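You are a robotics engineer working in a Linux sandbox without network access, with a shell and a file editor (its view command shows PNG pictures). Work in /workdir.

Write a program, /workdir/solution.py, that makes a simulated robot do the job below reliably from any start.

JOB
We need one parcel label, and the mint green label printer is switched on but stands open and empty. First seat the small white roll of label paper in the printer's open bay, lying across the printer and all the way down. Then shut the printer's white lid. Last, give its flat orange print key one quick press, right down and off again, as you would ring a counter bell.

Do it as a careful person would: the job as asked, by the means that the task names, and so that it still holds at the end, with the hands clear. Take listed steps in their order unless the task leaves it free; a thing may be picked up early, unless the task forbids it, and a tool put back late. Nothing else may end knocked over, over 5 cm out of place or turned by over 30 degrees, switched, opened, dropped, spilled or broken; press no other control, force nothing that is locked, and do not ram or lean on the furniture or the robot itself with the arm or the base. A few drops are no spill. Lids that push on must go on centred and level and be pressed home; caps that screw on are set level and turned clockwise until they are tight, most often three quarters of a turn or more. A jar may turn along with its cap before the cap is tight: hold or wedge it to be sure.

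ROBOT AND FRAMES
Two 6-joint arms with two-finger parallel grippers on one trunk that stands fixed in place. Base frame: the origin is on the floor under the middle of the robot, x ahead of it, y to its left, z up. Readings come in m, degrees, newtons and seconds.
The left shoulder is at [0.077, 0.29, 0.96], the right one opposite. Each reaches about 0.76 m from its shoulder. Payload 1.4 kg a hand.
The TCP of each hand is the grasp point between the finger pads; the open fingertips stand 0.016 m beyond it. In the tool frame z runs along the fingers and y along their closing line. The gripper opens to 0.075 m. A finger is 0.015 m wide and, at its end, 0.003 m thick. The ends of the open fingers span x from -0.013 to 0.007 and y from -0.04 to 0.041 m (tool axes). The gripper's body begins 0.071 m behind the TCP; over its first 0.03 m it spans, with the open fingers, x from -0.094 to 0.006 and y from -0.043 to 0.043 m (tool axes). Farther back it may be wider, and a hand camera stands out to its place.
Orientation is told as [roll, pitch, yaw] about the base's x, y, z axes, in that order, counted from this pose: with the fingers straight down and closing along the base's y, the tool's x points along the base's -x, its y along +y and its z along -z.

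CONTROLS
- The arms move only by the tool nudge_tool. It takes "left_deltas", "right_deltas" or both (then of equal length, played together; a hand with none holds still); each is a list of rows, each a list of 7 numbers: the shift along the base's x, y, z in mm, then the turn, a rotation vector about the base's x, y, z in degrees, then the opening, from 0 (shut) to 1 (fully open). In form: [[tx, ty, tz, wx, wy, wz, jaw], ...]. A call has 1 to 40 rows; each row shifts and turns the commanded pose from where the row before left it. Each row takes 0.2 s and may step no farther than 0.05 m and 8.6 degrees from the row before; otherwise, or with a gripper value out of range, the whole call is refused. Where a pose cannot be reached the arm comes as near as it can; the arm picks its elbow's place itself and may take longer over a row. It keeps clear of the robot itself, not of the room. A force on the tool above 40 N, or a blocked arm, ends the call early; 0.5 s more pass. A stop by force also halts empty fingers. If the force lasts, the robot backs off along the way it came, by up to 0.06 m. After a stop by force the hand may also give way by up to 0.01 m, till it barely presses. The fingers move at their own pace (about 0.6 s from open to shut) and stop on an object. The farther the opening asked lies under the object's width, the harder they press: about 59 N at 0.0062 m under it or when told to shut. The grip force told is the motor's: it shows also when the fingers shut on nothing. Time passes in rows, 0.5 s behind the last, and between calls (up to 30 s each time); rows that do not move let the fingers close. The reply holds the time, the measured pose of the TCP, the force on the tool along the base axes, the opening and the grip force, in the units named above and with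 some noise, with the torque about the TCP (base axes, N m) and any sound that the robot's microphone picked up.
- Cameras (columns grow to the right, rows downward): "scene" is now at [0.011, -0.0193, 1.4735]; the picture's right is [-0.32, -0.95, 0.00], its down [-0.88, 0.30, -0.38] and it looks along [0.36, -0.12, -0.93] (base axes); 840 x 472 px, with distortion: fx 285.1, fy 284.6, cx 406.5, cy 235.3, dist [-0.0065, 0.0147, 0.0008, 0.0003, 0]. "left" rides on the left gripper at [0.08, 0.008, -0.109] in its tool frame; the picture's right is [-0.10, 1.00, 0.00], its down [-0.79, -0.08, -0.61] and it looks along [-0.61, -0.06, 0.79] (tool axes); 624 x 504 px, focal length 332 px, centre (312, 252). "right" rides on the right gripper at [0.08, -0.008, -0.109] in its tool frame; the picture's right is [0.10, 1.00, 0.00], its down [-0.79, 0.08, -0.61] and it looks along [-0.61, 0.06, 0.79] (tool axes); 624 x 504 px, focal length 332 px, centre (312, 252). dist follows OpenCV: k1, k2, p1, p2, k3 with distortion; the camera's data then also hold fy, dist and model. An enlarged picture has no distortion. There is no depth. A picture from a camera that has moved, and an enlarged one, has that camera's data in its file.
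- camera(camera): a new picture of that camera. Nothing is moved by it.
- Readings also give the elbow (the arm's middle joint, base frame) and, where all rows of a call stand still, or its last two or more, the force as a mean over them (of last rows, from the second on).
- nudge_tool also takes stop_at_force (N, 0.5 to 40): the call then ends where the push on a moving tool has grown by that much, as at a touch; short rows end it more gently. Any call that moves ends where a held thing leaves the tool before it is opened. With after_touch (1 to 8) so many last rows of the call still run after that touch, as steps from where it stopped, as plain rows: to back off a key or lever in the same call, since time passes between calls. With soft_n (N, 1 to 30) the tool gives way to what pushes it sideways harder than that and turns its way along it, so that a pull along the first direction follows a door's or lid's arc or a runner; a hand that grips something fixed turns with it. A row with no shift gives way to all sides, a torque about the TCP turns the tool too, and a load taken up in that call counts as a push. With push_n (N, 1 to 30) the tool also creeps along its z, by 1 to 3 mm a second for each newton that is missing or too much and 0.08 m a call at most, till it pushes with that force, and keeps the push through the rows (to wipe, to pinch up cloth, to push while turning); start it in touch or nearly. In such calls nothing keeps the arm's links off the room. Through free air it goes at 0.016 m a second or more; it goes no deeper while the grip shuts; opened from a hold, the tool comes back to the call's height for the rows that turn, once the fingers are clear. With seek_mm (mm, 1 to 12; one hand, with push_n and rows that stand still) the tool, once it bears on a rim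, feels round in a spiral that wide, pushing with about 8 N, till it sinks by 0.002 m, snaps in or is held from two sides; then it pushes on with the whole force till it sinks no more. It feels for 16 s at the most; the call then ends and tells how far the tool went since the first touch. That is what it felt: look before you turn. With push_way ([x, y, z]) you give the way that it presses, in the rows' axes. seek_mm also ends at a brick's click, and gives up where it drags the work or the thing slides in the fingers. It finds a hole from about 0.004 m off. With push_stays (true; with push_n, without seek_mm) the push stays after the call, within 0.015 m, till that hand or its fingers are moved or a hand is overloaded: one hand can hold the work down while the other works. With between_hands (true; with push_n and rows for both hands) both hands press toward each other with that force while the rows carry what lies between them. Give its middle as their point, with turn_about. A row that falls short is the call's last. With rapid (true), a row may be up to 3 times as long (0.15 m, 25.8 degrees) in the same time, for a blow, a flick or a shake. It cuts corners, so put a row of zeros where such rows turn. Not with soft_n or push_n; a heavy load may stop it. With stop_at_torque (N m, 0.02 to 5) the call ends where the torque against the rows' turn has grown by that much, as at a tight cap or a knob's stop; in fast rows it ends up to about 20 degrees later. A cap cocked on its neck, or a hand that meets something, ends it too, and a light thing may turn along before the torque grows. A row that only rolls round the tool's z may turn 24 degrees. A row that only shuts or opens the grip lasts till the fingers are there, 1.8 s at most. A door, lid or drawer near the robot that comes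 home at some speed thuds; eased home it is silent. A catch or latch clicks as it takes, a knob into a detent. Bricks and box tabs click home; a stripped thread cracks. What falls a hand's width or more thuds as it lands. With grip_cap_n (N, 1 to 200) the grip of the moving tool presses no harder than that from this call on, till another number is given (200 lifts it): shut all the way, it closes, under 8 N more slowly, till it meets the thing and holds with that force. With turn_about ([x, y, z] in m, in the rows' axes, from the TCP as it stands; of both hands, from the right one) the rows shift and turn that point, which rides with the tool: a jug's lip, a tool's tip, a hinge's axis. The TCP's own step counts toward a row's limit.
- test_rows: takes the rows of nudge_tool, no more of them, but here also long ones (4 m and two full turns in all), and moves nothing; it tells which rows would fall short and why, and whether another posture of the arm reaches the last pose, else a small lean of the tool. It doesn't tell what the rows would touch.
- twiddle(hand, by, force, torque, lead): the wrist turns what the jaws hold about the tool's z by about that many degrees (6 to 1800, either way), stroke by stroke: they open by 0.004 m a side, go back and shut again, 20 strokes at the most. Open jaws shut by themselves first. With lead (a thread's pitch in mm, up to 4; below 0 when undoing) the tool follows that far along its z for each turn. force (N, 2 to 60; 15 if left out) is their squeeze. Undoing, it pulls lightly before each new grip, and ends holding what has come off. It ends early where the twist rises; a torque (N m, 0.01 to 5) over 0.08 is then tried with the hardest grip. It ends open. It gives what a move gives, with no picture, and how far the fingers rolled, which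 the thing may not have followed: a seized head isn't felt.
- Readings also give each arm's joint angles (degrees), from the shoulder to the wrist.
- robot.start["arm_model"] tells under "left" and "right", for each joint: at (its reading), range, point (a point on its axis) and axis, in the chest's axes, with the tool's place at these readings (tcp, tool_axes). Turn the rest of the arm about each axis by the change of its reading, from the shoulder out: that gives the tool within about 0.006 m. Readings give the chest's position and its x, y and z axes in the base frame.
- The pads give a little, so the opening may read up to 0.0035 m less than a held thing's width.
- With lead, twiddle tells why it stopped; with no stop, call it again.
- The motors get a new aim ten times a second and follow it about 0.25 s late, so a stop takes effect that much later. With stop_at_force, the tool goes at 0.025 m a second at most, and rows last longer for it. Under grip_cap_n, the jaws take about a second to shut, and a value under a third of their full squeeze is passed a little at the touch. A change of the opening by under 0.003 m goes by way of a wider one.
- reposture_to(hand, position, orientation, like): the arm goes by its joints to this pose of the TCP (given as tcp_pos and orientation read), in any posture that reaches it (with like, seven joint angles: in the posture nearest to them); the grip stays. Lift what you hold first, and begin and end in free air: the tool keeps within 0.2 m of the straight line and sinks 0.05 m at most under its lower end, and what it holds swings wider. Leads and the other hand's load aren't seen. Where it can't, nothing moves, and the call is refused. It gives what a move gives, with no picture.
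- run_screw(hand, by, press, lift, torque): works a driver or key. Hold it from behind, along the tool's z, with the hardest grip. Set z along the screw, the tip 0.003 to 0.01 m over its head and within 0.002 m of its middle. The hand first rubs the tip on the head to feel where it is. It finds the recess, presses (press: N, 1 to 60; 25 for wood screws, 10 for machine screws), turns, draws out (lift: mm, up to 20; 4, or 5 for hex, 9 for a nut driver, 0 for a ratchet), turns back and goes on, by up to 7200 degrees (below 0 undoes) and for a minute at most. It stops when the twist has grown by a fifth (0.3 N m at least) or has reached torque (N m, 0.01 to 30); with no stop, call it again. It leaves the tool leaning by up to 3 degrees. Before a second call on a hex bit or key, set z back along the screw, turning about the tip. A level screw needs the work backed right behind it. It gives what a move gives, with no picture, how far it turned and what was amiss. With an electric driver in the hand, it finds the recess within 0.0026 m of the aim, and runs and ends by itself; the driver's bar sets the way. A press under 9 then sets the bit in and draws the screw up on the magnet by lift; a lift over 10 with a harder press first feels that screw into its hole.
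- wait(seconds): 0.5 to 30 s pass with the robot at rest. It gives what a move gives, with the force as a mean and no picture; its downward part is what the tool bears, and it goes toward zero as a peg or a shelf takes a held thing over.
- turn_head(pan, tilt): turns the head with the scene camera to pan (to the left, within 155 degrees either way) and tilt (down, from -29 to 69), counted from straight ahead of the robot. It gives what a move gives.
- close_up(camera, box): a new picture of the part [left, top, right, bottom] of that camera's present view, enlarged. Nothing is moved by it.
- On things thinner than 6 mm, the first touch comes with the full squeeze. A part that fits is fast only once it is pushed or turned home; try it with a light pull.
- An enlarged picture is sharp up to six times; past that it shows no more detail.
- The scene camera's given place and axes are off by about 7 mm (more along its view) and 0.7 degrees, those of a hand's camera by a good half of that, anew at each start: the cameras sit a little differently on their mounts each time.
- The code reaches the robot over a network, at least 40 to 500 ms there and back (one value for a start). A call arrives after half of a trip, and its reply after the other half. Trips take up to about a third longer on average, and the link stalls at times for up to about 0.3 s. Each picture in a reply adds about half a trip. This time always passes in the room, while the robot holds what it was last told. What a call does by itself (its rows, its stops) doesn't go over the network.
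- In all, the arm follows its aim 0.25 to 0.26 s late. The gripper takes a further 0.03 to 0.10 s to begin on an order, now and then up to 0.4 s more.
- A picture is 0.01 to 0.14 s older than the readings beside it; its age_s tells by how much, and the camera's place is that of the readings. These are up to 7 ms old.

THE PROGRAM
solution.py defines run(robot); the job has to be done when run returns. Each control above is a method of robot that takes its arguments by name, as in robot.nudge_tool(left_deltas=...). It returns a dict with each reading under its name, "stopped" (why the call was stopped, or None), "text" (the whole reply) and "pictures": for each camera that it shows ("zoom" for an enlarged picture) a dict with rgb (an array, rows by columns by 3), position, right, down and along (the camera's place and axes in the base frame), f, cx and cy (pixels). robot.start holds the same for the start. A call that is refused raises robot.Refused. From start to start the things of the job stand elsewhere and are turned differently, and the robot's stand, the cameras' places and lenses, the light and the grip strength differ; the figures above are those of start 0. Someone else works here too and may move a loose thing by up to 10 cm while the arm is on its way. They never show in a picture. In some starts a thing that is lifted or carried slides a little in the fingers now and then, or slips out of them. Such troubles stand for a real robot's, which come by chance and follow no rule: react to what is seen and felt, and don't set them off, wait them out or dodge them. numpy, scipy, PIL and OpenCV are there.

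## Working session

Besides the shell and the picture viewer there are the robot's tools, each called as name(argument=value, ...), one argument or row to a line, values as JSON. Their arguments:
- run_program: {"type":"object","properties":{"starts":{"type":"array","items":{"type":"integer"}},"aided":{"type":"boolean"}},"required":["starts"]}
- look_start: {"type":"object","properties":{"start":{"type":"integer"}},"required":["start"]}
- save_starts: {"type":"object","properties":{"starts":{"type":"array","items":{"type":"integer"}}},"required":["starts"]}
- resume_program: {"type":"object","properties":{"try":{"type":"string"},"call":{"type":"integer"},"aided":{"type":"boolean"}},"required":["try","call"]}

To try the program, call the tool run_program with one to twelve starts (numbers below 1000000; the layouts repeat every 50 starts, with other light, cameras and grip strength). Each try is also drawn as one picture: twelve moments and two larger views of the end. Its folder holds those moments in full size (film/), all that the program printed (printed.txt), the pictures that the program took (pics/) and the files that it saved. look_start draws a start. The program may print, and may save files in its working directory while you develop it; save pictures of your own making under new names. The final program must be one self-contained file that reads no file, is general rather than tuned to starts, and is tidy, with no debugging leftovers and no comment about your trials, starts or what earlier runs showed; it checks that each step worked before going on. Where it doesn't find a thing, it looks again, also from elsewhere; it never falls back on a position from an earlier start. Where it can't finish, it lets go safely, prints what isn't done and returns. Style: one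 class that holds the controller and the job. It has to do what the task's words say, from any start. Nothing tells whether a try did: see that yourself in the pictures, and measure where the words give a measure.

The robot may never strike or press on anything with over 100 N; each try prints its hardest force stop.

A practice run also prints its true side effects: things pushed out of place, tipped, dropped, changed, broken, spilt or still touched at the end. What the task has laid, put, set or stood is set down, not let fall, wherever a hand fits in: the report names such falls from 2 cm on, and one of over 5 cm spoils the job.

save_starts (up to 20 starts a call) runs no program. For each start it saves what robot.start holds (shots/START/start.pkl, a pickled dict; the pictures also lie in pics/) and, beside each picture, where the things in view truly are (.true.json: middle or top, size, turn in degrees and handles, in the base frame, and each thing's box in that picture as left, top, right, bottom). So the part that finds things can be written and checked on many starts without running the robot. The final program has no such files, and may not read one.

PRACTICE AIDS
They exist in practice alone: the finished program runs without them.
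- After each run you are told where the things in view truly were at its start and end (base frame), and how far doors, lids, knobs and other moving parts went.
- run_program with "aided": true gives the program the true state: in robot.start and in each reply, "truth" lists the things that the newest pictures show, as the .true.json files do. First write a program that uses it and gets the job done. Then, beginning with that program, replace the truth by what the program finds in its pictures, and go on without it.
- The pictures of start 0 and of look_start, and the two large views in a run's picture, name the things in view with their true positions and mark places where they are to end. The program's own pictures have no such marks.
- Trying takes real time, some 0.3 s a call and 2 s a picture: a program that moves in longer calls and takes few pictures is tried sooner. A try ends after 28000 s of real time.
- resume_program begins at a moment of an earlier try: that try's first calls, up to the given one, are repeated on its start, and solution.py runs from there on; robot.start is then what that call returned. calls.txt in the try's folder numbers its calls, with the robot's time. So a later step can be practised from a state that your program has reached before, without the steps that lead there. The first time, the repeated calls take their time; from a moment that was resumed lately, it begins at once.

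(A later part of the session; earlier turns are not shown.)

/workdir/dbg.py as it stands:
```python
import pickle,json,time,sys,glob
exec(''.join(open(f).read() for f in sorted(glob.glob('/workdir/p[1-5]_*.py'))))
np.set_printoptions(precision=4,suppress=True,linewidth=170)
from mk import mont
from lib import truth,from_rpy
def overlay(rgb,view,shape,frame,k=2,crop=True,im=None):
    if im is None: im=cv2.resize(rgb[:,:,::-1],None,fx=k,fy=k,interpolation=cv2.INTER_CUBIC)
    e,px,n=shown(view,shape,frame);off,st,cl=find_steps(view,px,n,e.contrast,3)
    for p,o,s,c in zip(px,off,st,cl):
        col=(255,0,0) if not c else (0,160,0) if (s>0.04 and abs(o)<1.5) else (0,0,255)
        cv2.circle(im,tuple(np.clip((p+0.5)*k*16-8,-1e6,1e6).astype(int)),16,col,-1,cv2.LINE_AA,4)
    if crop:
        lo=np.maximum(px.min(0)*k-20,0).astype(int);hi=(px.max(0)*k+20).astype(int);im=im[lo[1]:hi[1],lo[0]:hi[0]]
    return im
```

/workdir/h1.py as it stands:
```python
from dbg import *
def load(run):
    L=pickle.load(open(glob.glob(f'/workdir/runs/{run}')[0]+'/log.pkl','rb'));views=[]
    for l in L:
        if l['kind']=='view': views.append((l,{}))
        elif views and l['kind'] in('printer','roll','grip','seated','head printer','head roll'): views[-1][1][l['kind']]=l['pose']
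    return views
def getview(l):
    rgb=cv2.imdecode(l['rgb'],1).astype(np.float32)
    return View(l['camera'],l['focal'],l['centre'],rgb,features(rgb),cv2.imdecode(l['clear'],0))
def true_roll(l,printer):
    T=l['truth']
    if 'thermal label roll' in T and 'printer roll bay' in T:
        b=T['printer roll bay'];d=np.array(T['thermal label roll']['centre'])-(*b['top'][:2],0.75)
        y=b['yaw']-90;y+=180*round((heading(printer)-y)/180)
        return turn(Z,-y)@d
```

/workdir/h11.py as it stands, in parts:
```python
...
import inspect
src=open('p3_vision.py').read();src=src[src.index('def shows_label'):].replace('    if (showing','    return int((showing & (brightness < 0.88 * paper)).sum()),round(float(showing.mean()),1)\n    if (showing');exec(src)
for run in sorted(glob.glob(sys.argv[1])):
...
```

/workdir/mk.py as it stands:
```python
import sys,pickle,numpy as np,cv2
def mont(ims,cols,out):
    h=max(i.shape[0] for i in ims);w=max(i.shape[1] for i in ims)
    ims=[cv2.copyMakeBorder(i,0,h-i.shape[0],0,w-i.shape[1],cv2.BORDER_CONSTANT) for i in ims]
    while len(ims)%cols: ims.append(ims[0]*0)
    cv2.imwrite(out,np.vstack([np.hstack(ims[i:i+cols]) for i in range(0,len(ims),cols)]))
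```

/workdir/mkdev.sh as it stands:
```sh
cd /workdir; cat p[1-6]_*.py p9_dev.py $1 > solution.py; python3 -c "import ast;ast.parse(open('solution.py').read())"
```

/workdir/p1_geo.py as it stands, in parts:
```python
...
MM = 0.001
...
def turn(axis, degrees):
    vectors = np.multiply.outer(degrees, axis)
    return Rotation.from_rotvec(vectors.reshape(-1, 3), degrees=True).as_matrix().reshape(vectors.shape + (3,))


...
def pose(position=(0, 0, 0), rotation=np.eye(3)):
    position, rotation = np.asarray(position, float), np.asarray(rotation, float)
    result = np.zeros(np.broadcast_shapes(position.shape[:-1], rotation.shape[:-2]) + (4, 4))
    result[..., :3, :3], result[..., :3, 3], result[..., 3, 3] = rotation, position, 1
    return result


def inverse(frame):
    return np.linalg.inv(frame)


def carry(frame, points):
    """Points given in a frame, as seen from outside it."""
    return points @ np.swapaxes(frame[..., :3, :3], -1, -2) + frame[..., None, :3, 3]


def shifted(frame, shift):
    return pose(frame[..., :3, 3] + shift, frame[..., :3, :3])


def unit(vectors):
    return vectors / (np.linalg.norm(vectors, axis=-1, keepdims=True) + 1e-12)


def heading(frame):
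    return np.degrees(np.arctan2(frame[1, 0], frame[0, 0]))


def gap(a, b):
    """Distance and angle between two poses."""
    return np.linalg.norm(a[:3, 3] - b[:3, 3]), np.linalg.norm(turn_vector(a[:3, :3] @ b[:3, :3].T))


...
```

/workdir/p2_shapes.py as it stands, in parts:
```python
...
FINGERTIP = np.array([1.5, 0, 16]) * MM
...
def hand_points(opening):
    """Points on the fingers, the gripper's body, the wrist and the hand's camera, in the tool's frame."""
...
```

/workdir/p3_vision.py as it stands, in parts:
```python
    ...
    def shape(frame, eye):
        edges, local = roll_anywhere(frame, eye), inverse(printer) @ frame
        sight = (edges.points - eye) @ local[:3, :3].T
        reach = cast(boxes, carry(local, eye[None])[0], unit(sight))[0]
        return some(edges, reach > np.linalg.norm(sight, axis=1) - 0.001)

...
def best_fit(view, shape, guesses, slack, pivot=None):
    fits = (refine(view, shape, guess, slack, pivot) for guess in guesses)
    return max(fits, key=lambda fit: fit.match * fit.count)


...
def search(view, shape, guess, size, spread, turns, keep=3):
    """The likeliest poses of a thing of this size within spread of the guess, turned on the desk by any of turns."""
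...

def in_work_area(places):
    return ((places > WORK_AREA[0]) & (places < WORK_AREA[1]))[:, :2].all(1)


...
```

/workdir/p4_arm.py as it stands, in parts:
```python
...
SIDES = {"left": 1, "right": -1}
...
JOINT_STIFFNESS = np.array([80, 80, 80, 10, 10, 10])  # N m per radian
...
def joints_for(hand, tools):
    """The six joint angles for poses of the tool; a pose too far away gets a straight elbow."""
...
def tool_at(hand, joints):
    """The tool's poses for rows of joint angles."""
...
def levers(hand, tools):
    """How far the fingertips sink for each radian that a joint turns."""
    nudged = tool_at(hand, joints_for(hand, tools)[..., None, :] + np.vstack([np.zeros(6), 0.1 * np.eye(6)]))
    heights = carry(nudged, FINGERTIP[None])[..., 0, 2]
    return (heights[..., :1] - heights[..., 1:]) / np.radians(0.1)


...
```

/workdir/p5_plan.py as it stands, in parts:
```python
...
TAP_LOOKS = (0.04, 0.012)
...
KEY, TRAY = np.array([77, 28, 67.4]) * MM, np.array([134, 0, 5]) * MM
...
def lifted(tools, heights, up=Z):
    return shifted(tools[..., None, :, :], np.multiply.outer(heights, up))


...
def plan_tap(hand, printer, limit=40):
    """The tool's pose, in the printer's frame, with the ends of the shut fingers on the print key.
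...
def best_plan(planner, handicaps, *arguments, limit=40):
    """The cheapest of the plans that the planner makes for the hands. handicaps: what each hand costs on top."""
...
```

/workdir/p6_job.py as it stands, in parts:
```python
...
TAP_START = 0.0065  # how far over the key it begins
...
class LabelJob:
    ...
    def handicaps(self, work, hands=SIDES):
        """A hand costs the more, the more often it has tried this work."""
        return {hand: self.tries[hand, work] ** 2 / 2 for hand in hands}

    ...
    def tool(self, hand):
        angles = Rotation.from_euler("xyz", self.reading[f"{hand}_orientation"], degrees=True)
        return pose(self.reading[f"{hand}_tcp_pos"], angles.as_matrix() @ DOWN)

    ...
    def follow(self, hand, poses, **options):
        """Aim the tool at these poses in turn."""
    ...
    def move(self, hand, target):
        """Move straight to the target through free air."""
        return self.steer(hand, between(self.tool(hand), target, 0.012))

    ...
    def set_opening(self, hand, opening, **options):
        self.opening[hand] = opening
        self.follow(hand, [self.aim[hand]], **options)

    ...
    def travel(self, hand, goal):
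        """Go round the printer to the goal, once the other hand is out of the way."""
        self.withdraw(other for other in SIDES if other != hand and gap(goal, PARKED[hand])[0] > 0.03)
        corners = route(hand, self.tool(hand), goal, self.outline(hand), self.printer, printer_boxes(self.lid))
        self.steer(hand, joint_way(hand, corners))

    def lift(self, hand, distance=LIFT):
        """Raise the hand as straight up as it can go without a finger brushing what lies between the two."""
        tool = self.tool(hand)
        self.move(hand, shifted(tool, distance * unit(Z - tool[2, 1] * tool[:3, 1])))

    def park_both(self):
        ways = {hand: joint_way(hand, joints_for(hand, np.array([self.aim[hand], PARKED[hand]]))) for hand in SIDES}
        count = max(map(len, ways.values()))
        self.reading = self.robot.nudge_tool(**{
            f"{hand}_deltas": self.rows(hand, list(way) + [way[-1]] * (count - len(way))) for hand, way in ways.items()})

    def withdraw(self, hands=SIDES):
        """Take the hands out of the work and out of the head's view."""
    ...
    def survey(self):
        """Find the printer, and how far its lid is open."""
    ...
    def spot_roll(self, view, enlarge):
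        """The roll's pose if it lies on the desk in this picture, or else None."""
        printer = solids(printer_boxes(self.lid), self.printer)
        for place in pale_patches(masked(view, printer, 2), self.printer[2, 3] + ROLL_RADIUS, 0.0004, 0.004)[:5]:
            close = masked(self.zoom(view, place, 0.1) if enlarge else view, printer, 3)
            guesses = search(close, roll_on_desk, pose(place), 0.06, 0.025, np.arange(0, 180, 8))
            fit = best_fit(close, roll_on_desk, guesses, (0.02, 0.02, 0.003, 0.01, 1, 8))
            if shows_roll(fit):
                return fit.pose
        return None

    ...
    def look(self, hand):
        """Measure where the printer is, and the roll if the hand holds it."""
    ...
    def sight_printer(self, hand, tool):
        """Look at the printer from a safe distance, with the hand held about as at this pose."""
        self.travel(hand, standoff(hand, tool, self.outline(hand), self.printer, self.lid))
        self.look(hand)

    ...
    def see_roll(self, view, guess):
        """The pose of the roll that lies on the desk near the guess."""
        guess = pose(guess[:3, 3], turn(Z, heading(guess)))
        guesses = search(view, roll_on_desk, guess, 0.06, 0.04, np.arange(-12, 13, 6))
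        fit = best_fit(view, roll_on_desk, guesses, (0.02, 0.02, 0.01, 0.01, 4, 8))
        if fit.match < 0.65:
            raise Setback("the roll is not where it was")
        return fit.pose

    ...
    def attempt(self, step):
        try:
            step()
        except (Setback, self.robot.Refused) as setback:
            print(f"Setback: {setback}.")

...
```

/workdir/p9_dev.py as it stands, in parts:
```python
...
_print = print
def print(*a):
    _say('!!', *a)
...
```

View /workdir/v/lv.png

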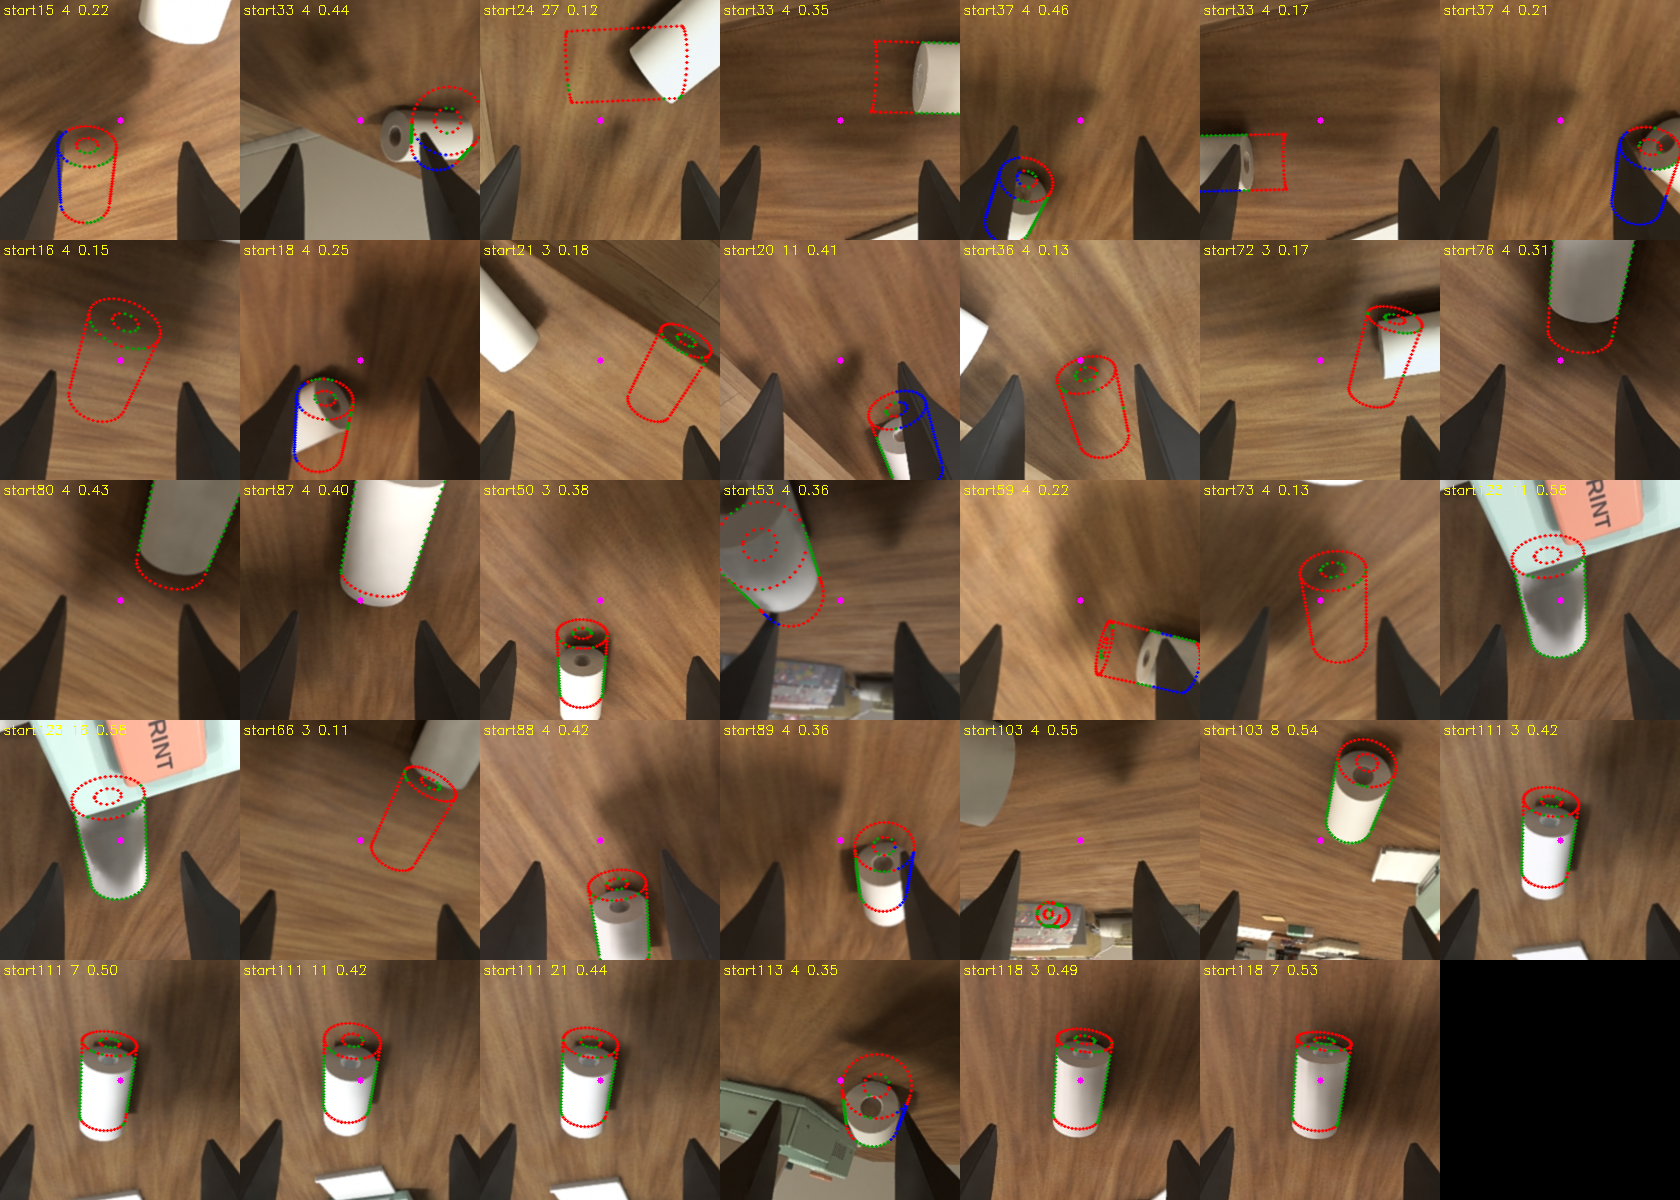

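```bash
cd /workdir; cat > m8.py <<'EOF'
from h1 import *
from multiprocessing import Pool
cases=pickle.load(open('m7.pkl','rb'))
def one(c):
    name,n,l,guess,res=c
    v=getview(l);g=pose(guess[:3,3],turn(Z,heading(guess)));sl=(0.02,0.02,0.01,0.01,4,8)
    gs=search(v,roll_on_desk,g,0.06,0.04,np.arange(-12,13,6))
    f=best_fit(v,roll_on_desk,gs,sl)
    f2=best_fit(v,roll_on_desk,[*gs,*(gs[0]@pose(np.outer((-0.011,0.011),X)))],sl)
    return name,n,res is not None,round(f.match,2),round(f2.match,2),f2.count,round(gap(f.pose,f2.pose)[0]*1e3,1)
out=Pool(2).map(one,cases)
for o in out:
    if o[-1]>1 or (o[2] and o[4]<0.75): print(*o)
EOF
python3 m8.py; cat x2.py; cat x1.py | head -60
```

```text
028_start33 4 False 0.35 0.36 41 9.4
028_start37 4 False 0.46 0.98 54 22.9
029_start33 4 False 0.17 0.26 26 13.2
029_start37 4 False 0.21 0.22 16 15.5
030_start21 3 False 0.18 0.18 20 14.4
031_start20 11 False 0.41 0.93 42 21.1
032_start76 4 False 0.31 0.45 51 11.8
032_start80 4 False 0.43 0.96 108 8.0
032_start87 4 False 0.4 0.92 104 6.4
036_start53 4 False 0.36 0.56 59 25.1
036_start59 4 False 0.22 0.27 25 18.0
037_start119 4 True 0.94 0.92 35 5.4
037_start123 15 True 0.72 0.72 81 0.0
037_start128 4 True 0.74 0.74 83 0.0
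037_start135 4 True 0.72 0.72 81 0.0
038_start66 3 False 0.11 0.11 12 20.0
038_start85 4 True 0.71 0.71 80 0.0
038_start88 4 False 0.42 0.98 110 15.7
038_start89 4 False 0.36 0.97 72 18.3
039_start103 4 False 0.55 0.57 59 8.7
039_start103 8 False 0.54 0.98 110 9.8
039_start111 3 False 0.42 0.81 91 12.6
039_start111 7 False 0.5 0.8 90 10.1
039_start111 11 False 0.42 0.86 97 15.6
039_start111 21 False 0.44 0.81 92 12.3
039_start118 3 False 0.49 0.89 101 8.3
039_start118 7 False 0.53 0.89 101 7.1

VARIANTS = {
 'V0': [(-.5,0),(-2,1),(-2.5,3),(-2.5,5.5),(5,0),(25,0)],
 'V1': [(-1,0),(-2.5,2),(-2.5,5),(5,0),(25,0)],
 'V2': [(-1,0),(-2.5,4.5),(5,0),(25,0)],
 'V3': [(-1,0),(-2.5,4.5),(2,0),(10,0),(25,0)],
 'V4': [(-1,0),(-2.5,4.5),(-2.5,4.5),(5,0),(25,0)],
 'V5': [(-1,0),(-2.5,4),(0,-1.5),(10,-1.5),(25,0)],
}
def _run(self):
    self.park_both(); self.survey(); self.seated = True
    for _ in range(3):
        if self.lid > 4: self.attempt(self.shut_lid); self.withdraw(); self.survey()
    def above(height): return self.printer @ shifted(plan.pose, height * Z)
    plan = best_plan(plan_tap, self.handicaps("key"), self.printer); hand = plan.hand
    self.sight_printer(hand, above(TAP_LOOKS[0]))
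    plan = plan_tap(hand, self.printer)
    self.set_opening(hand, 0); self.travel(hand, above(TAP_LOOKS[0])); self.look(hand)
    res = {k: '' for k in VARIANTS}; extra = {k: 0 for k in VARIANTS}
    for rep in range(6):
        for i, (name, rows) in enumerate(VARIANTS.items()):
            self.move(hand, above(0.024)); self.move(hand, above(0.012))
            if i == 0: self.look(hand)
            TAP_STROKE[:] = [(h * MM, f) for h, f in rows]
            c = self.clicks
            try:
                self.strike_key(hand); n = self.reading['text'].count('click')
                res[name] += str(n) if self.clicks - c == min(n, 1) else 'E'
            except Setback: res[name] += 'S'
            c = self.clicks; self.move(hand, above(0.04))
            if self.clicks > c: res[name] += '+'
    lv = levers(hand, self.tool(hand))
    _print(hand, 'lean', round(np.degrees(np.arccos(-plan.pose[2, 2]))), 'mm/N', round((lv ** 2 / JOINT_STIFFNESS).sum() * 1e3, 1), *[f'{k} {v}' for k, v in res.items()])
    self.withdraw()
LabelJob.run = _run

_full = list(TAP_STROKE)
_tap = LabelJob.tap_key
def _tk(self):
    out = []
    for k in (1, 2, 3, 4):
        TAP_STROKE[:] = _full[:k] + _full[4:]
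        c = self.clicks
        self.see_label = lambda hand: True
        self.tries.clear()
        _tap(self)
        out.append(self.clicks - c)
    _print('clicks with 1..4 rows', out)
LabelJob.tap_key = _tk
```

```bash
cd /workdir; ls runs/039_start111/pics | tail -n 4; python3 - <<'EOF'
import cv2,glob,numpy as np
ims=[]
for s in (111,116):
    f=sorted(glob.glob(f'/workdir/runs/039_start{s}/film/*.png'))[-1];im=cv2.imread(f);print(im.shape)
    p=sorted(glob.glob(f'/workdir/runs/039_start{s}/pics/*.png'))[-1];ims.append(np.hstack([cv2.resize(im,(int(im.shape[1]*504/im.shape[0]),504)),cv2.imread(p)]))
cv2.imwrite('/workdir/v/lv.png',np.vstack(ims))
EOF
```

```text
145_right.json
145_right.png
150_right.json
150_right.png
(400, 640, 3)
(400, 640, 3)
```

View /workdir/v/lv.png

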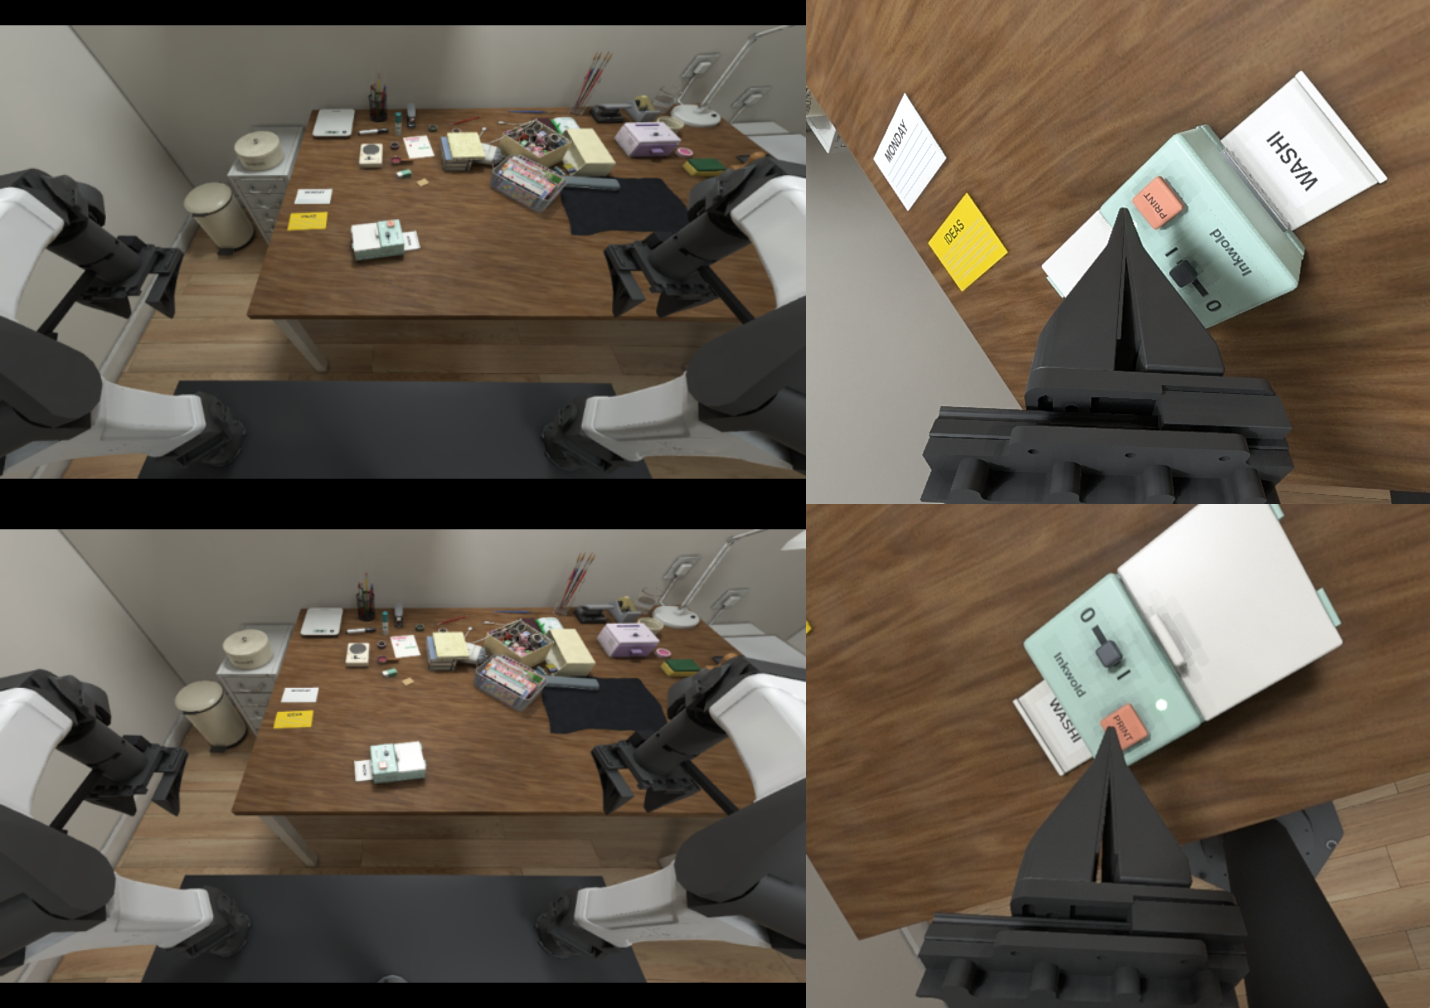

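```bash
cd /workdir; python3 - <<'EOF'
s=open('p3_vision.py').read()
s=s.replace('''def in_work_area(places):''','''def fit_roll(view, guess, spread, turns, slack):
    """Fit the roll on the desk near the guess, also a little along its axis, as a shadow may pass for its end."""
    guesses = search(view, roll_on_desk, guess, 0.06, spread, turns)
    return best_fit(view, roll_on_desk, [*guesses, *(guesses[0] @ pose(np.outer((-0.011, 0.011), X)))], slack)


def in_work_area(places):''')
open('p3_vision.py','w').write(s)
s=open('p6_job.py').read()
s=s.replace('''            guesses = search(close, roll_on_desk, pose(place), 0.06, 0.025, np.arange(0, 180, 8))
            fit = best_fit(close, roll_on_desk, guesses, (0.02, 0.02, 0.003, 0.01, 1, 8))
''','''            fit = fit_roll(close, pose(place), 0.025, np.arange(0, 180, 8), (0.02, 0.02, 0.003, 0.01, 1, 8))
''')
s=s.replace('''        guesses = search(view, roll_on_desk, guess, 0.06, 0.04, np.arange(-12, 13, 6))
        fit = best_fit(view, roll_on_desk, guesses, (0.02, 0.02, 0.01, 0.01, 4, 8))
        if fit.match < 0.65:
''','''        fit = fit_roll(view, guess, 0.04, np.arange(-12, 13, 6), (0.02, 0.02, 0.01, 0.01, 4, 8))
        if fit.match < 0.65 or fit.count < 50:
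''')
open('p6_job.py','w').write(s)
EOF
cat > x4.py <<'EOF'

V0 = [(-.5,0),(-2,1),(-2.5,3),(-2.5,5.5),(5,0),(25,0)]
def _run(self):
    self.lid = 0; self.park_both(); self.survey(); self.seated = True
    def above(height): return self.printer @ shifted(plan.pose, height * Z)
    plan = best_plan(plan_tap, self.handicaps("key"), self.printer); hand = plan.hand
    self.sight_printer(hand, above(TAP_LOOKS[0]))
    plan = plan_tap(hand, self.printer)
    self.set_opening(hand, 0); self.travel(hand, above(TAP_LOOKS[0])); self.look(hand)
    def height(): return carry(inverse(self.printer) @ self.tool(hand), hand_points(0))[:, 2].min() - KEY[2]
    def rows(stroke, drop):
        heights, forces = np.transpose(stroke)
        leads = np.outer(forces, np.degrees(levers(hand, self.tool(hand)) / JOINT_STIFFNESS))
        return tool_at(hand, joints_for(hand, lifted(self.aim[hand], heights * MM - drop)) + leads)
    def clicks(): return self.reading['text'].count('click')
    for off in (-2, -1, 0, 1, 2):
        for cut in (1, 2, 3, 4, 6):
            out = ''
            for rep in range(3 if cut < 4 else 6):
                self.move(hand, above(0.024)); self.move(hand, above(0.012))
                if rep == 0 and cut == 1: self.look(hand)
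                for _ in range(4):
                    if height() + off * MM > TAP_START + 0.002: self.follow(hand, rows([(max(TAP_START - height() - off * MM, -0.004) / MM, 0)], 0))
                h = height() + off * MM
                R = rows([(h / 2 / MM, 0)] + V0, h)
                self.follow(hand, R[:cut + 1]); out += f' {h * 1e3:.1f}:{clicks()}'
                if cut < 6:
                    out += f'z{height() * 1e3:.1f}F{self.reading[hand + "_ft_force"][2]:.0f}'
                    self.follow(hand, R[5:]); out += f'/{clicks()}'
                self.move(hand, above(0.04))
            _print(off, cut, out)
    lv = levers(hand, self.tool(hand))
    _print(hand, 'lean', round(np.degrees(np.arccos(-plan.pose[2, 2]))), 'mm/N', round((lv ** 2 / JOINT_STIFFNESS).sum() * 1e3, 1), lv * 1e3, joints_for(hand, self.tool(hand)))
    self.withdraw()
LabelJob.run = _run
EOF
python3 - <<'EOF'
import pickle
cases=pickle.load(open('/workdir/m7.pkl','rb'))
import re,glob
c=[]
for f in glob.glob('/workdir/runs/03[0-9]_*/dev.txt'):
    c+=[(int(b),float(a),f[14:27]) for a,b in re.findall(r'<([0-9.]+)/(\d+)> roll ',open(f).read())]
print(sorted(c)[:12])
EOF
sh mkdev.sh x4.py
```

```text
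[(34, 0.94, '037_start119/'), (58, 0.97, '032_start78/d'), (68, 0.87, '030_start17/d'), (69, 0.88, '031_start34/d'), (69, 0.88, '032_start87/d'), (71, 0.91, '032_start87/d'), (71, 0.91, '032_start87/d'), (72, 0.92, '031_start34/d'), (72, 0.92, '032_start87/d'), (73, 0.94, '034_start84/d'), (73, 0.96, '036_start67/d'), (74, 0.95, '036_start67/d')]
```

resume_program(
  try="039_start111",
  call=128,
)

```text
start 111: the program crashed; ended at 648 s after 320 calls; force stops 1, the hardest at 40 N; side effects: label key is still touched; picture: runs/040_start111/film.png
truly, at the start (base frame, m): thermal label roll middle [0.577, -0.201, 0.766], turned -107.0 degrees; printer roll bay top [0.582, 0.078, 0.762], turned 9.0 degrees; printer roll lid middle [0.574, 0.131, 0.846], turned to 105.0 degrees (shut 0.0, open 105.0); print key middle [0.622, 0.007, 0.813], slid to -0.0 (shut 0.0, open 0.002); printer power switch middle [0.58, 0.015, 0.813], slid to 0.012 (shut 0.0, open 0.012); label printer middle [0.591, 0.021, 0.779], turned 9.0 degrees
truly, at the end (base frame, m): printer roll bay top [0.582, 0.079, 0.762], turned 9.0 degrees; printer roll lid middle [0.582, 0.08, 0.802], turned to -0.0 degrees (shut 0.0, open 105.0); print key middle [0.622, 0.007, 0.812], slid to 0.0013 (shut 0.0, open 0.002); printer power switch middle [0.58, 0.015, 0.813], slid to 0.012 (shut 0.0, open 0.012); label printer middle [0.591, 0.021, 0.779], turned 9.0 degrees; index card middle [0.69, 0.29, 0.751], turned -87.0 degrees; cardboard offcut middle [0.88, -0.11, 0.752], turned -60.0 degrees; block eraser middle [0.92, -0.04, 0.759], turned -70.0 degrees; index card middle [0.81, 0.29, 0.751], turned -90.0 degrees; sealing wax cup middle [1.0, -0.034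, 0.759], turned -90.0 degrees; wax warmer middle [1.03, 0.09, 0.765], turned -90.0 degrees
truly, parts that move: printer roll lid turns from 0 (shut) to 105 (open) degrees: 105 at the start, -0 to 105 on the way, -0 at the end; print key slides from 0 (shut) to 2 (open) mm: -0 at the start, -0 to 2.2 on the way, 1.3 at the end; printer power switch slides from 0 (shut) to 12 (open) mm: 12 at the start, 12 to 12 on the way, 12 at the end; wax warmer switch slides from 0 (shut) to 12 (open) mm: 0 at the start, 0 to 0 on the way, 0 at the end
-2 1  5.3:0z1.9F3/0 6.7:0z4.0F2/0 5.9:0z3.2F2/0
-2 2  5.3:1z-2.0F1/0 8.4:1z-2.2F3/0 6.6:1z-2.0F2/0
-2 3  5.9:1z-3.3F3/0 4.7:1z-3.5F4/0 4.3:1z-3.2F5/0
-2 4  2.0:1z-4.7F6/0 6.0:1z-4.6F6/0 2.7:1z-4.7F7/0 6.3:1z-4.1F7/0 7.8:1z-5.0F8/0 7.1:1z-4.4F7/0
-2 6  7.6:2 6.1:1 7.8:1 7.4:1 6.2:1 6.2:1
-1 1  5.6:0z1.1F2/0 7.4:0z0.1F2/0 8.5:0z1.8F1/0
-1 2  7.2:1z-3.3F3/0 5.3:1z-3.0F3/0 7.1:0z-1.5F3/0
-1 3  7.9:2z-3.7F4/0 7.9:1z-4.0F6/0 6.1:1z-3.8F5/0
-1 4  3.1:2z-4.1F6/0 6.6:1z-4.9F7/0 5.5:1z-4.4F8/0 8.2:1z-4.7F6/0 8.1:1z-4.5F6/0 7.5:1z-4.8F7/0
-1 6  6.8:2 7.5:1 6.9:1 2.7:1 5.9:1 6.2:1
0 1  7.0:0z1.2F2/0 7.7:0z1.4F1/0 7.6:0z1.3F3/0
0 2  6.9:1z-3.0F4/0 3.9:1z-2.7F3/0 7.9:1z-2.2F2/0
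0 3  7.8:1z-3.9F4/0 8.2:1z-3.8F5/0 7.1:1z-4.0F4/0
Traceback (most recent call last):
  File "solution.py", line 1577, in run
    job.run()
    ~~~~~~~^^
  File "solution.py", line 1605, in _run
    self.follow(hand, R[:cut + 1]); out += f' {h * 1e3:.1f}:{clicks()}'
    ~~~~~~~~~~~^^^^^^^^^^^^^^^^^^^
  File "solution.py", line 1524, in follow
    try: super().follow(hand, poses, **o)
         ~~~~~~~~~~~~~~^^^^^^^^^^^^^^^^^^
  File "solution.py", line 1030, in follow
    raise Setback("the arm was stopped on its way")
<run_path>.Setback: the arm was stopped on its way
```

```bash
cd /workdir; tail -n 14 runs/040_start111/dev.txt | cut -c1-250; python3 - <<'EOF'
from dbg import *
L=pickle.load(open('/workdir/runs/040_start111/log.pkl','rb'))
m=[l for l in L if l['kind']=='move']
print(m[-1]['reading']['text'])
for l in m[-2:]:
    print(joints_for('right',l['start']));print(joints_for('right',l['poses']));print('tool',joints_for('right',l['tool']))
t=m[-2]['tool'];lv=levers('right',t);print(lv,(lv**2/JOINT_STIFFNESS)*1e3,t)
EOF
```

```text
  t632.1 l n2 d [ -1   1 -13] Fz 2.1 op 0.0 e 60   miss [-0.9  0.9  0.3]
  t632.9 l n1 d [ 0  0 -4] Fz 1.2 op 0.0 e 60  
  t634.8 l n5 d [-29  13 -54] Fz 7.3 op 0.0 e 60  ['heard: click']
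  t636.0 l n2 d [ 29 -13  73] Fz -2.4 op 0.0 e 58  
  t637.5 l n4 d [ 5 -3 32] Fz -1.7 op 0.0 e 54   miss [ 0.7 -1.3 -5.4]
  t638.4 l n1 d [ -1   2 -17] Fz -0.5 op 0.0 e 57   miss [2.6 0.8 3.8]
  t639.5 l n2 d [ -6  -1 -29] Fz -0.4 op 0.0 e 59   miss [ 0.  -1.9  3.1]
  t640.3 l n1 d [ 0  0 -4] Fz 1.7 op 0.0 e 59  
  t642.1 l n5 d [-29  13 -56] Fz 6.0 op 0.0 e 61  ['heard: click']
  t643.3 l n2 d [ 29 -13  73] Fz -2.3 op 0.0 e 59  
  t644.8 l n4 d [ 6  1 32] Fz -1.3 op 0.0 e 55   miss [-1.8  0.6 -4.1]
  t645.6 l n1 d [ -3   1 -33] Fz 1.8 op 0.0 e 58   miss [ 1.3 -2.1  6.1]
  t646.7 l n2 d [ -1   2 -15] Fz 1.4 op 0.0 e 59   miss [-1.7  1.2 -4. ]
  t648.3 l n5 d [-29  13 -54] Fz 1.2 op 0.0 e 60 stopped in row 5 (left hand): the force on the tool passed its limit at 40 N (the readings ['heard: click, click']
time_s: 648.3
left_tcp_pos: [0.6201, 0.0184, 0.8235]
left_orientation: [31.0, 8.4, -130.1]
left_ft_force: [0.1, -0.1, 1.2]
left_torque: [-0.01, 0.04, 0.01]
left_opening: 0.0
left_finger_force: 0.0
left_joint angles: [31.3, 60.2, 0.0, 59.8, 28.1, 92.6, -101.8]
left_elbow: [0.276, 0.1711, 1.091]
right_tcp_pos: [0.2498, -0.4399, 0.9994]
right_orientation: [-0.2, -0.2, -0.4]
right_ft_force: [-0.3, -0.5, 0.1]
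right_torque: [-0.01, -0.01, 0.02]
right_opening: 0.0748
right_finger_force: 0.0
right_joint angles: [-30.9, -0.1, 0.0, 100.3, 79.6, 90.0, -30.6]
right_elbow: [0.0784, -0.3108, 1.2229]
left joints allow a turn about the tool's z of: [10.0, -60.0]
chest position: [0.0, 0.0001, 0.9599]
chest axes: [[1.0, 0.0, 0.0], [0.0, 1.0, 0.0], [0.0, 0.0, 1.0]]
head pan, tilt: [0.0, 54.9]
heard: click, click
stops so far: 1, the hardest at 40 N
stopped in row 5 (left hand): the force on the tool passed its limit at 40 N (the readings are from after the stop); the commanded pose is now the measured one
[ 35.544   80.4794  13.7608  69.5137 118.427  163.7827]
[[ 35.5522  81.1246  13.7608  68.4342 118.2249 163.6128]
 [ 35.5973  82.0278  13.7608  67.6861 117.793  163.7349]]
tool [ 35.5591  81.4696  13.7608  68.3615 117.8747 163.7943]
[ 35.6064  82.1764  13.7608  67.7045 117.4385 163.8527]
[[ 35.6064  82.5553  13.7608  67.3257 117.4385 163.8527]
 [ 35.6064  82.9893  13.7608  66.8917 117.4385 163.8527]
 [ 35.7635  83.7519  13.7608  67.2558 116.2464 164.434 ]
 [ 36.1025  84.9965  13.7608  68.1842 113.8253 165.5063]
 [ 36.5681  86.4664  13.7608  69.2882 110.733  166.6843]]
tool [ 35.5945  82.3788  13.7608  67.521  117.9128 163.9412]
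[ 0.      0.6204  0.3593  0.1098 -0.0711 -0.0232] [0.     4.8115 1.6137 1.2061 0.506  0.0537] [[ 0.6359  0.6083  0.475   0.621 ]
 [ 0.7578 -0.6086 -0.2351  0.0188]
 [ 0.1461  0.5095 -0.848   0.832 ]
 [ 0.      0.      0.      1.    ]]
```

```bash
cd /workdir; cat > xh.py <<'EOF'

def _taps(self, hand, plan, variants, reps):
    def above(height): return self.printer @ shifted(plan.pose, height * Z)
    def height(): return carry(inverse(self.printer) @ self.tool(hand), hand_points(self.opening[hand]))[:, 2].min() - KEY[2]
    def rows(stroke, drop, mode='lead'):
        heights, forces = np.transpose(stroke); lv = levers(hand, self.tool(hand))
        if mode == 'vert': return lifted(self.aim[hand], heights * MM - drop - forces * (lv ** 2 / JOINT_STIFFNESS).sum())
        leads = np.outer(forces, np.degrees(lv / JOINT_STIFFNESS))
        out = tool_at(hand, joints_for(hand, lifted(self.aim[hand], heights * MM - drop)) + leads)
        return out
    res = {k: '' for k in variants}
    self.set_opening(hand, 0); self.travel(hand, above(TAP_LOOKS[0])); self.look(hand)
    for rep in range(reps):
        for i, (name, v) in enumerate(variants.items()):
            off = (-1.5, 0, 1.5)[rep % 3] * MM
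            try:
                self.opening[hand] = v.get('open', 0)
                self.move(hand, above(0.024)); self.move(hand, above(0.012))
                if i == 0 and rep % 5 == 0: self.look(hand)
                start = v.get('start', 6.5) * MM
                for _ in range(4):
                    if height() + off > start + 0.002: self.follow(hand, rows([(max(start - height() - off, -0.004) / MM, 0)], 0))
                h = height() + off; c = self.clicks
                if 'fn' in v: v['fn'](self, hand, h, rows)
                else: self.follow(hand, rows([(h / 2 / MM, 0)] + v['rows'], h, v.get('mode', 'lead')))
                res[name] += str(self.reading['text'].count('click')).replace('1', '.')
            except Setback:
                res[name] += 'S'; self.lift(hand)
    self.move(hand, above(0.04))
    lv = levers(hand, self.tool(hand)); R = plan.pose[:3, :3]
    _print(hand[0], 'lean', round(np.degrees(np.arccos(-R[2, 2]))), 'xz', round(R[2, 0], 2), 'yz', round(R[2, 1], 2), 'e', round(joints_for(hand, self.tool(hand))[2]), 'mm/N', round((lv ** 2 / JOINT_STIFFNESS).sum() * 1e3, 1), *[f'{k} {v}' for k, v in res.items()])
def _run(self):
    self.park_both(); self.survey(); self.seated = True
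    for _ in range(3):
        if self.lid > 4: self.attempt(self.shut_lid); self.withdraw(); self.survey()
    _experiment(self)
def _both(self, variants, reps, planner=None):
    planner = planner or plan_tap
    for hand in SIDES:
        plan = planner(hand, self.printer, limit=12)
        if not plan.hand: continue
        self.sight_printer(hand, self.printer @ shifted(plan.pose, TAP_LOOKS[0] * Z))
        plan = planner(hand, self.printer)
        if plan.hand: _taps(self, hand, plan, variants, reps)
        self.withdraw(); self.survey()
LabelJob.run = _run
V0 = [(-.5,0),(-2,1),(-2.5,3),(-2.5,5.5),(5,0),(25,0)]
EOF
cat xh.py - > x5.py <<'EOF'
def _experiment(self):
    _both(self, {
     'V0': dict(rows=V0),
     'vert': dict(rows=V0, mode='vert'),
     'weak': dict(rows=[(-.5,0),(-2,1),(-2.5,2),(-2.5,3),(5,0),(25,0)]),
     'open': dict(rows=V0, open=0.006),
    }, 15)
EOF
sh mkdev.sh x5.py
```

```text
(no output)
```

run_program(
  starts=[111,102,116,105],
  aided=true,
)

```text
start 111: the program ran to its end; ended at 760 s after 589 calls; force stops 9, the hardest at 40 N; side effects: label maker was pushed out of place; picture: runs/041_start111/film.png
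truly, at the start (base frame, m): thermal label roll middle [0.577, -0.201, 0.766], turned -107.0 degrees; printer roll bay top [0.582, 0.078, 0.762], turned 9.0 degrees; printer roll lid middle [0.574, 0.131, 0.846], turned to 105.0 degrees (shut 0.0, open 105.0); print key middle [0.622, 0.007, 0.813], slid to -0.0 (shut 0.0, open 0.002); printer power switch middle [0.58, 0.015, 0.813], slid to 0.012 (shut 0.0, open 0.012); label printer middle [0.591, 0.021, 0.779], turned 9.0 degrees
truly, at the end (base frame, m): thermal label roll middle [0.577, -0.201, 0.766], turned -107.0 degrees; printer roll bay top [0.555, 0.069, 0.762], turned -18.0 degrees; printer roll lid middle [0.556, 0.07, 0.802], turned to -0.0 degrees (shut 0.0, open 105.0); print key middle [0.559, -0.013, 0.814], slid to -0.0 (shut 0.0, open 0.002)
truly, parts that move: printer roll lid turns from 0 (shut) to 105 (open) degrees: 105 at the start, -0 to 105 on the way, -0 at the end; print key slides from 0 (shut) to 2 (open) mm: -0 at the start, -0 to 0.9 on the way, -0 at the end; printer power switch slides from 0 (shut) to 12 (open) mm: 12 at the start, 11.5 to 12 on the way, 11.5 at the end; wax warmer switch slides from 0 (shut) to 12 (open) mm: 0 at the start, 0 to 0 on the way, 0 at the end
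l lean 35 xz 0.16 yz 0.55 e 69 mm/N 8.5 V0 2.........2.... vert 44322SSSS4SSSSS weak ....2.......... open ...............
r lean 33 xz 0.13 yz -0.52 e 78 mm/N 7.3 V0 .....0......... vert 434004440044444 weak ..2.0....0..... open ....0..........

start 102: the program ran to its end; ended at 711 s after 585 calls; force stops 13, the hardest at 40 N; side effects: none; picture: runs/041_start102/film.png
truly, at the start (base frame, m): thermal label roll middle [0.566, -0.119, 0.766], turned 143.0 degrees; printer roll bay top [0.53, 0.044, 0.762], turned 107.0 degrees; printer roll lid middle [0.48, 0.028, 0.846], turned to 105.0 degrees (shut 0.0, open 105.0); print key middle [0.596, 0.093, 0.813], slid to -0.0 (shut 0.0, open 0.002); printer power switch middle [0.593, 0.05, 0.813], slid to 0.012 (shut 0.0, open 0.012); label printer middle [0.586, 0.061, 0.779], turned 107.0 degrees
truly, at the end (base frame, m): thermal label roll middle [0.566, -0.119, 0.766], turned 143.0 degrees; printer roll bay top [0.515, 0.015, 0.762], turned 115.0 degrees; printer roll lid middle [0.514, 0.014, 0.802], turned to -0.0 degrees (shut 0.0, open 105.0); print key middle [0.572, 0.073, 0.814], slid to -0.0 (shut 0.0, open 0.002)
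truly, parts that move: printer roll lid turns from 0 (shut) to 105 (open) degrees: 105 at the start, -0 to 105 on the way, -0 at the end; print key slides from 0 (shut) to 2 (open) mm: -0 at the start, -0 to 0.9 on the way, -0 at the end; printer power switch slides from 0 (shut) to 12 (open) mm: 12 at the start, 12 to 12 on the way, 12 at the end; wax warmer switch slides from 0 (shut) to 12 (open) mm: 0 at the start, 0 to 0 on the way, 0 at the end
l lean 26 xz 0.34 yz 0.27 e 60 mm/N 6.8 V0 ............... vert 33SS44433S2324S weak ............... open ....2..........
r lean 38 xz 0.21 yz -0.57 e 72 mm/N 10.1 V0 2....2......... vert S444S4SSS4SSSS4 weak ..........22... open ...............

start 116: the program ran to its end; ended at 701 s after 546 calls; force stops 16, the hardest at 40 N; side effects: none; picture: runs/041_start116/film.png
truly, at the start (base frame, m): thermal label roll middle [0.563, -0.182, 0.766], turned -177.0 degrees; printer roll bay top [0.5, -0.047, 0.762], turned -173.0 degrees; printer roll lid middle [0.507, -0.099, 0.846], turned to 105.0 degrees (shut 0.0, open 105.0); print key middle [0.462, 0.026, 0.813], slid to -0.0 (shut 0.0, open 0.002); printer power switch middle [0.504, 0.016, 0.813], slid to 0.012 (shut 0.0, open 0.012); label printer middle [0.493, 0.011, 0.779], turned -173.0 degrees
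truly, at the end (base frame, m): thermal label roll middle [0.563, -0.182, 0.766], turned -177.0 degrees; printer roll lid middle [0.501, -0.049, 0.802], turned to -0.0 degrees (shut 0.0, open 105.0); print key middle [0.463, 0.025, 0.814], slid to -0.0 (shut 0.0, open 0.002)
truly, parts that move: printer roll lid turns from 0 (shut) to 105 (open) degrees: 105 at the start, -0 to 105 on the way, -0 at the end; print key slides from 0 (shut) to 2 (open) mm: -0 at the start, -0 to 1.1 on the way, -0 at the end; printer power switch slides from 0 (shut) to 12 (open) mm: 12 at the start, 12 to 12 on the way, 12 at the end
l lean 31 xz 0.35 yz 0.38 e 96 mm/N 5.5 V0 ............... vert SSSSS4S4S4S4SSS weak ............... open ...............
r lean 27 xz 0.37 yz -0.27 e 86 mm/N 5.8 V0 ........2...... vert 4443SS4S44S44S4 weak ............... open ...............

start 105: the program ran to its end; ended at 755 s after 568 calls; force stops 3, the hardest at 40 N; side effects: label maker was pushed out of place; picture: runs/041_start105/film.png
truly, at the start (base frame, m): thermal label roll middle [0.548, -0.271, 0.766], turned 86.0 degrees; printer roll bay top [0.615, -0.003, 0.762], turned 6.0 degrees; printer roll lid middle [0.61, 0.049, 0.846], turned to 105.0 degrees (shut 0.0, open 105.0); print key middle [0.65, -0.077, 0.813], slid to -0.0 (shut 0.0, open 0.002); printer power switch middle [0.609, -0.066, 0.813], slid to 0.012 (shut 0.0, open 0.012); label printer middle [0.621, -0.061, 0.779], turned 6.0 degrees
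truly, at the end (base frame, m): thermal label roll middle [0.548, -0.271, 0.766], turned 86.0 degrees; printer roll lid middle [0.571, 0.012, 0.802], turned to -0.0 degrees (shut 0.0, open 105.0); print key middle [0.594, -0.068, 0.814], slid to -0.0 (shut 0.0, open 0.002)
truly, parts that move: printer roll lid turns from 0 (shut) to 105 (open) degrees: 105 at the start, -0 to 105 on the way, -0 at the end; print key slides from 0 (shut) to 2 (open) mm: -0 at the start, -0 to 0.9 on the way, -0 at the end; printer power switch slides from 0 (shut) to 12 (open) mm: 12 at the start, 10.8 to 12 on the way, 10.8 at the end; wax warmer switch slides from 0 (shut) to 12 (open) mm: 0 at the start, 0 to 0 on the way, 0 at the end
l lean 49 xz 0.22 yz 0.72 e 57 mm/N 11.5 V0 ........2.22.2. vert 44444S444444444 weak 22322222.2..... open ...3.2...2.....
r lean 31 xz 0.15 yz 0.49 e 81 mm/N 8.2 V0 ..........0SSSS vert 3S4..S4420SSSSS weak ...2..2..0SSSSS open ....2.....SSSSS
```

```bash
cd /workdir; python3 - <<'EOF'
s=open('xh.py').read()
a=s.index("    def rows(stroke");b=s.index("    res = {k")
s=s[:a]+'''    def rows(stroke, drop, v={}):
        heights, forces = np.transpose(stroke)[:2]; tool = self.tool(hand); lv = levers(hand, tool)
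        heights = heights * MM - drop; czz = (lv ** 2 / JOINT_STIFFNESS).sum()
        wl = np.degrees(lv / JOINT_STIFFNESS) * (np.arange(6) > 2)
        q = joints_for(hand, tool); d = np.diff(carry(tool_at(hand, np.array([q, q + 0.1 * wl])), FINGERTIP[None])[:, 0], axis=0)[0]
        side = unit(d * (1, 1, 0))
        if v.get('along'):
            forces = forces + np.maximum(-heights, 0) / czz; heights = np.maximum(heights, 0)
        drag = np.array(v.get('drag', [0] * len(stroke))) * MM
        leads = np.outer(forces, np.degrees(lv / JOINT_STIFFNESS))
        return tool_at(hand, joints_for(hand, shifted(lifted(self.aim[hand], heights), np.outer(drag, side))) + leads)
'''+s[b:]
s=s.replace("h, v.get('mode', 'lead')))","h, v))")
open('xh.py','w').write(s)
EOF
cat xh.py - > x5.py <<'EOF'
def _experiment(self):
    _both(self, {
     'V0': dict(rows=V0),
     'along': dict(rows=V0, along=True),
     'drag': dict(rows=V0, drag=[0,1,4,7,10,4,4]),
     'push': dict(rows=V0, drag=[0,-.5,-2,-3.5,-5,-2,-2]),
    }, 15)
EOF
sh mkdev.sh x5.py
```

```text
(no output)
```

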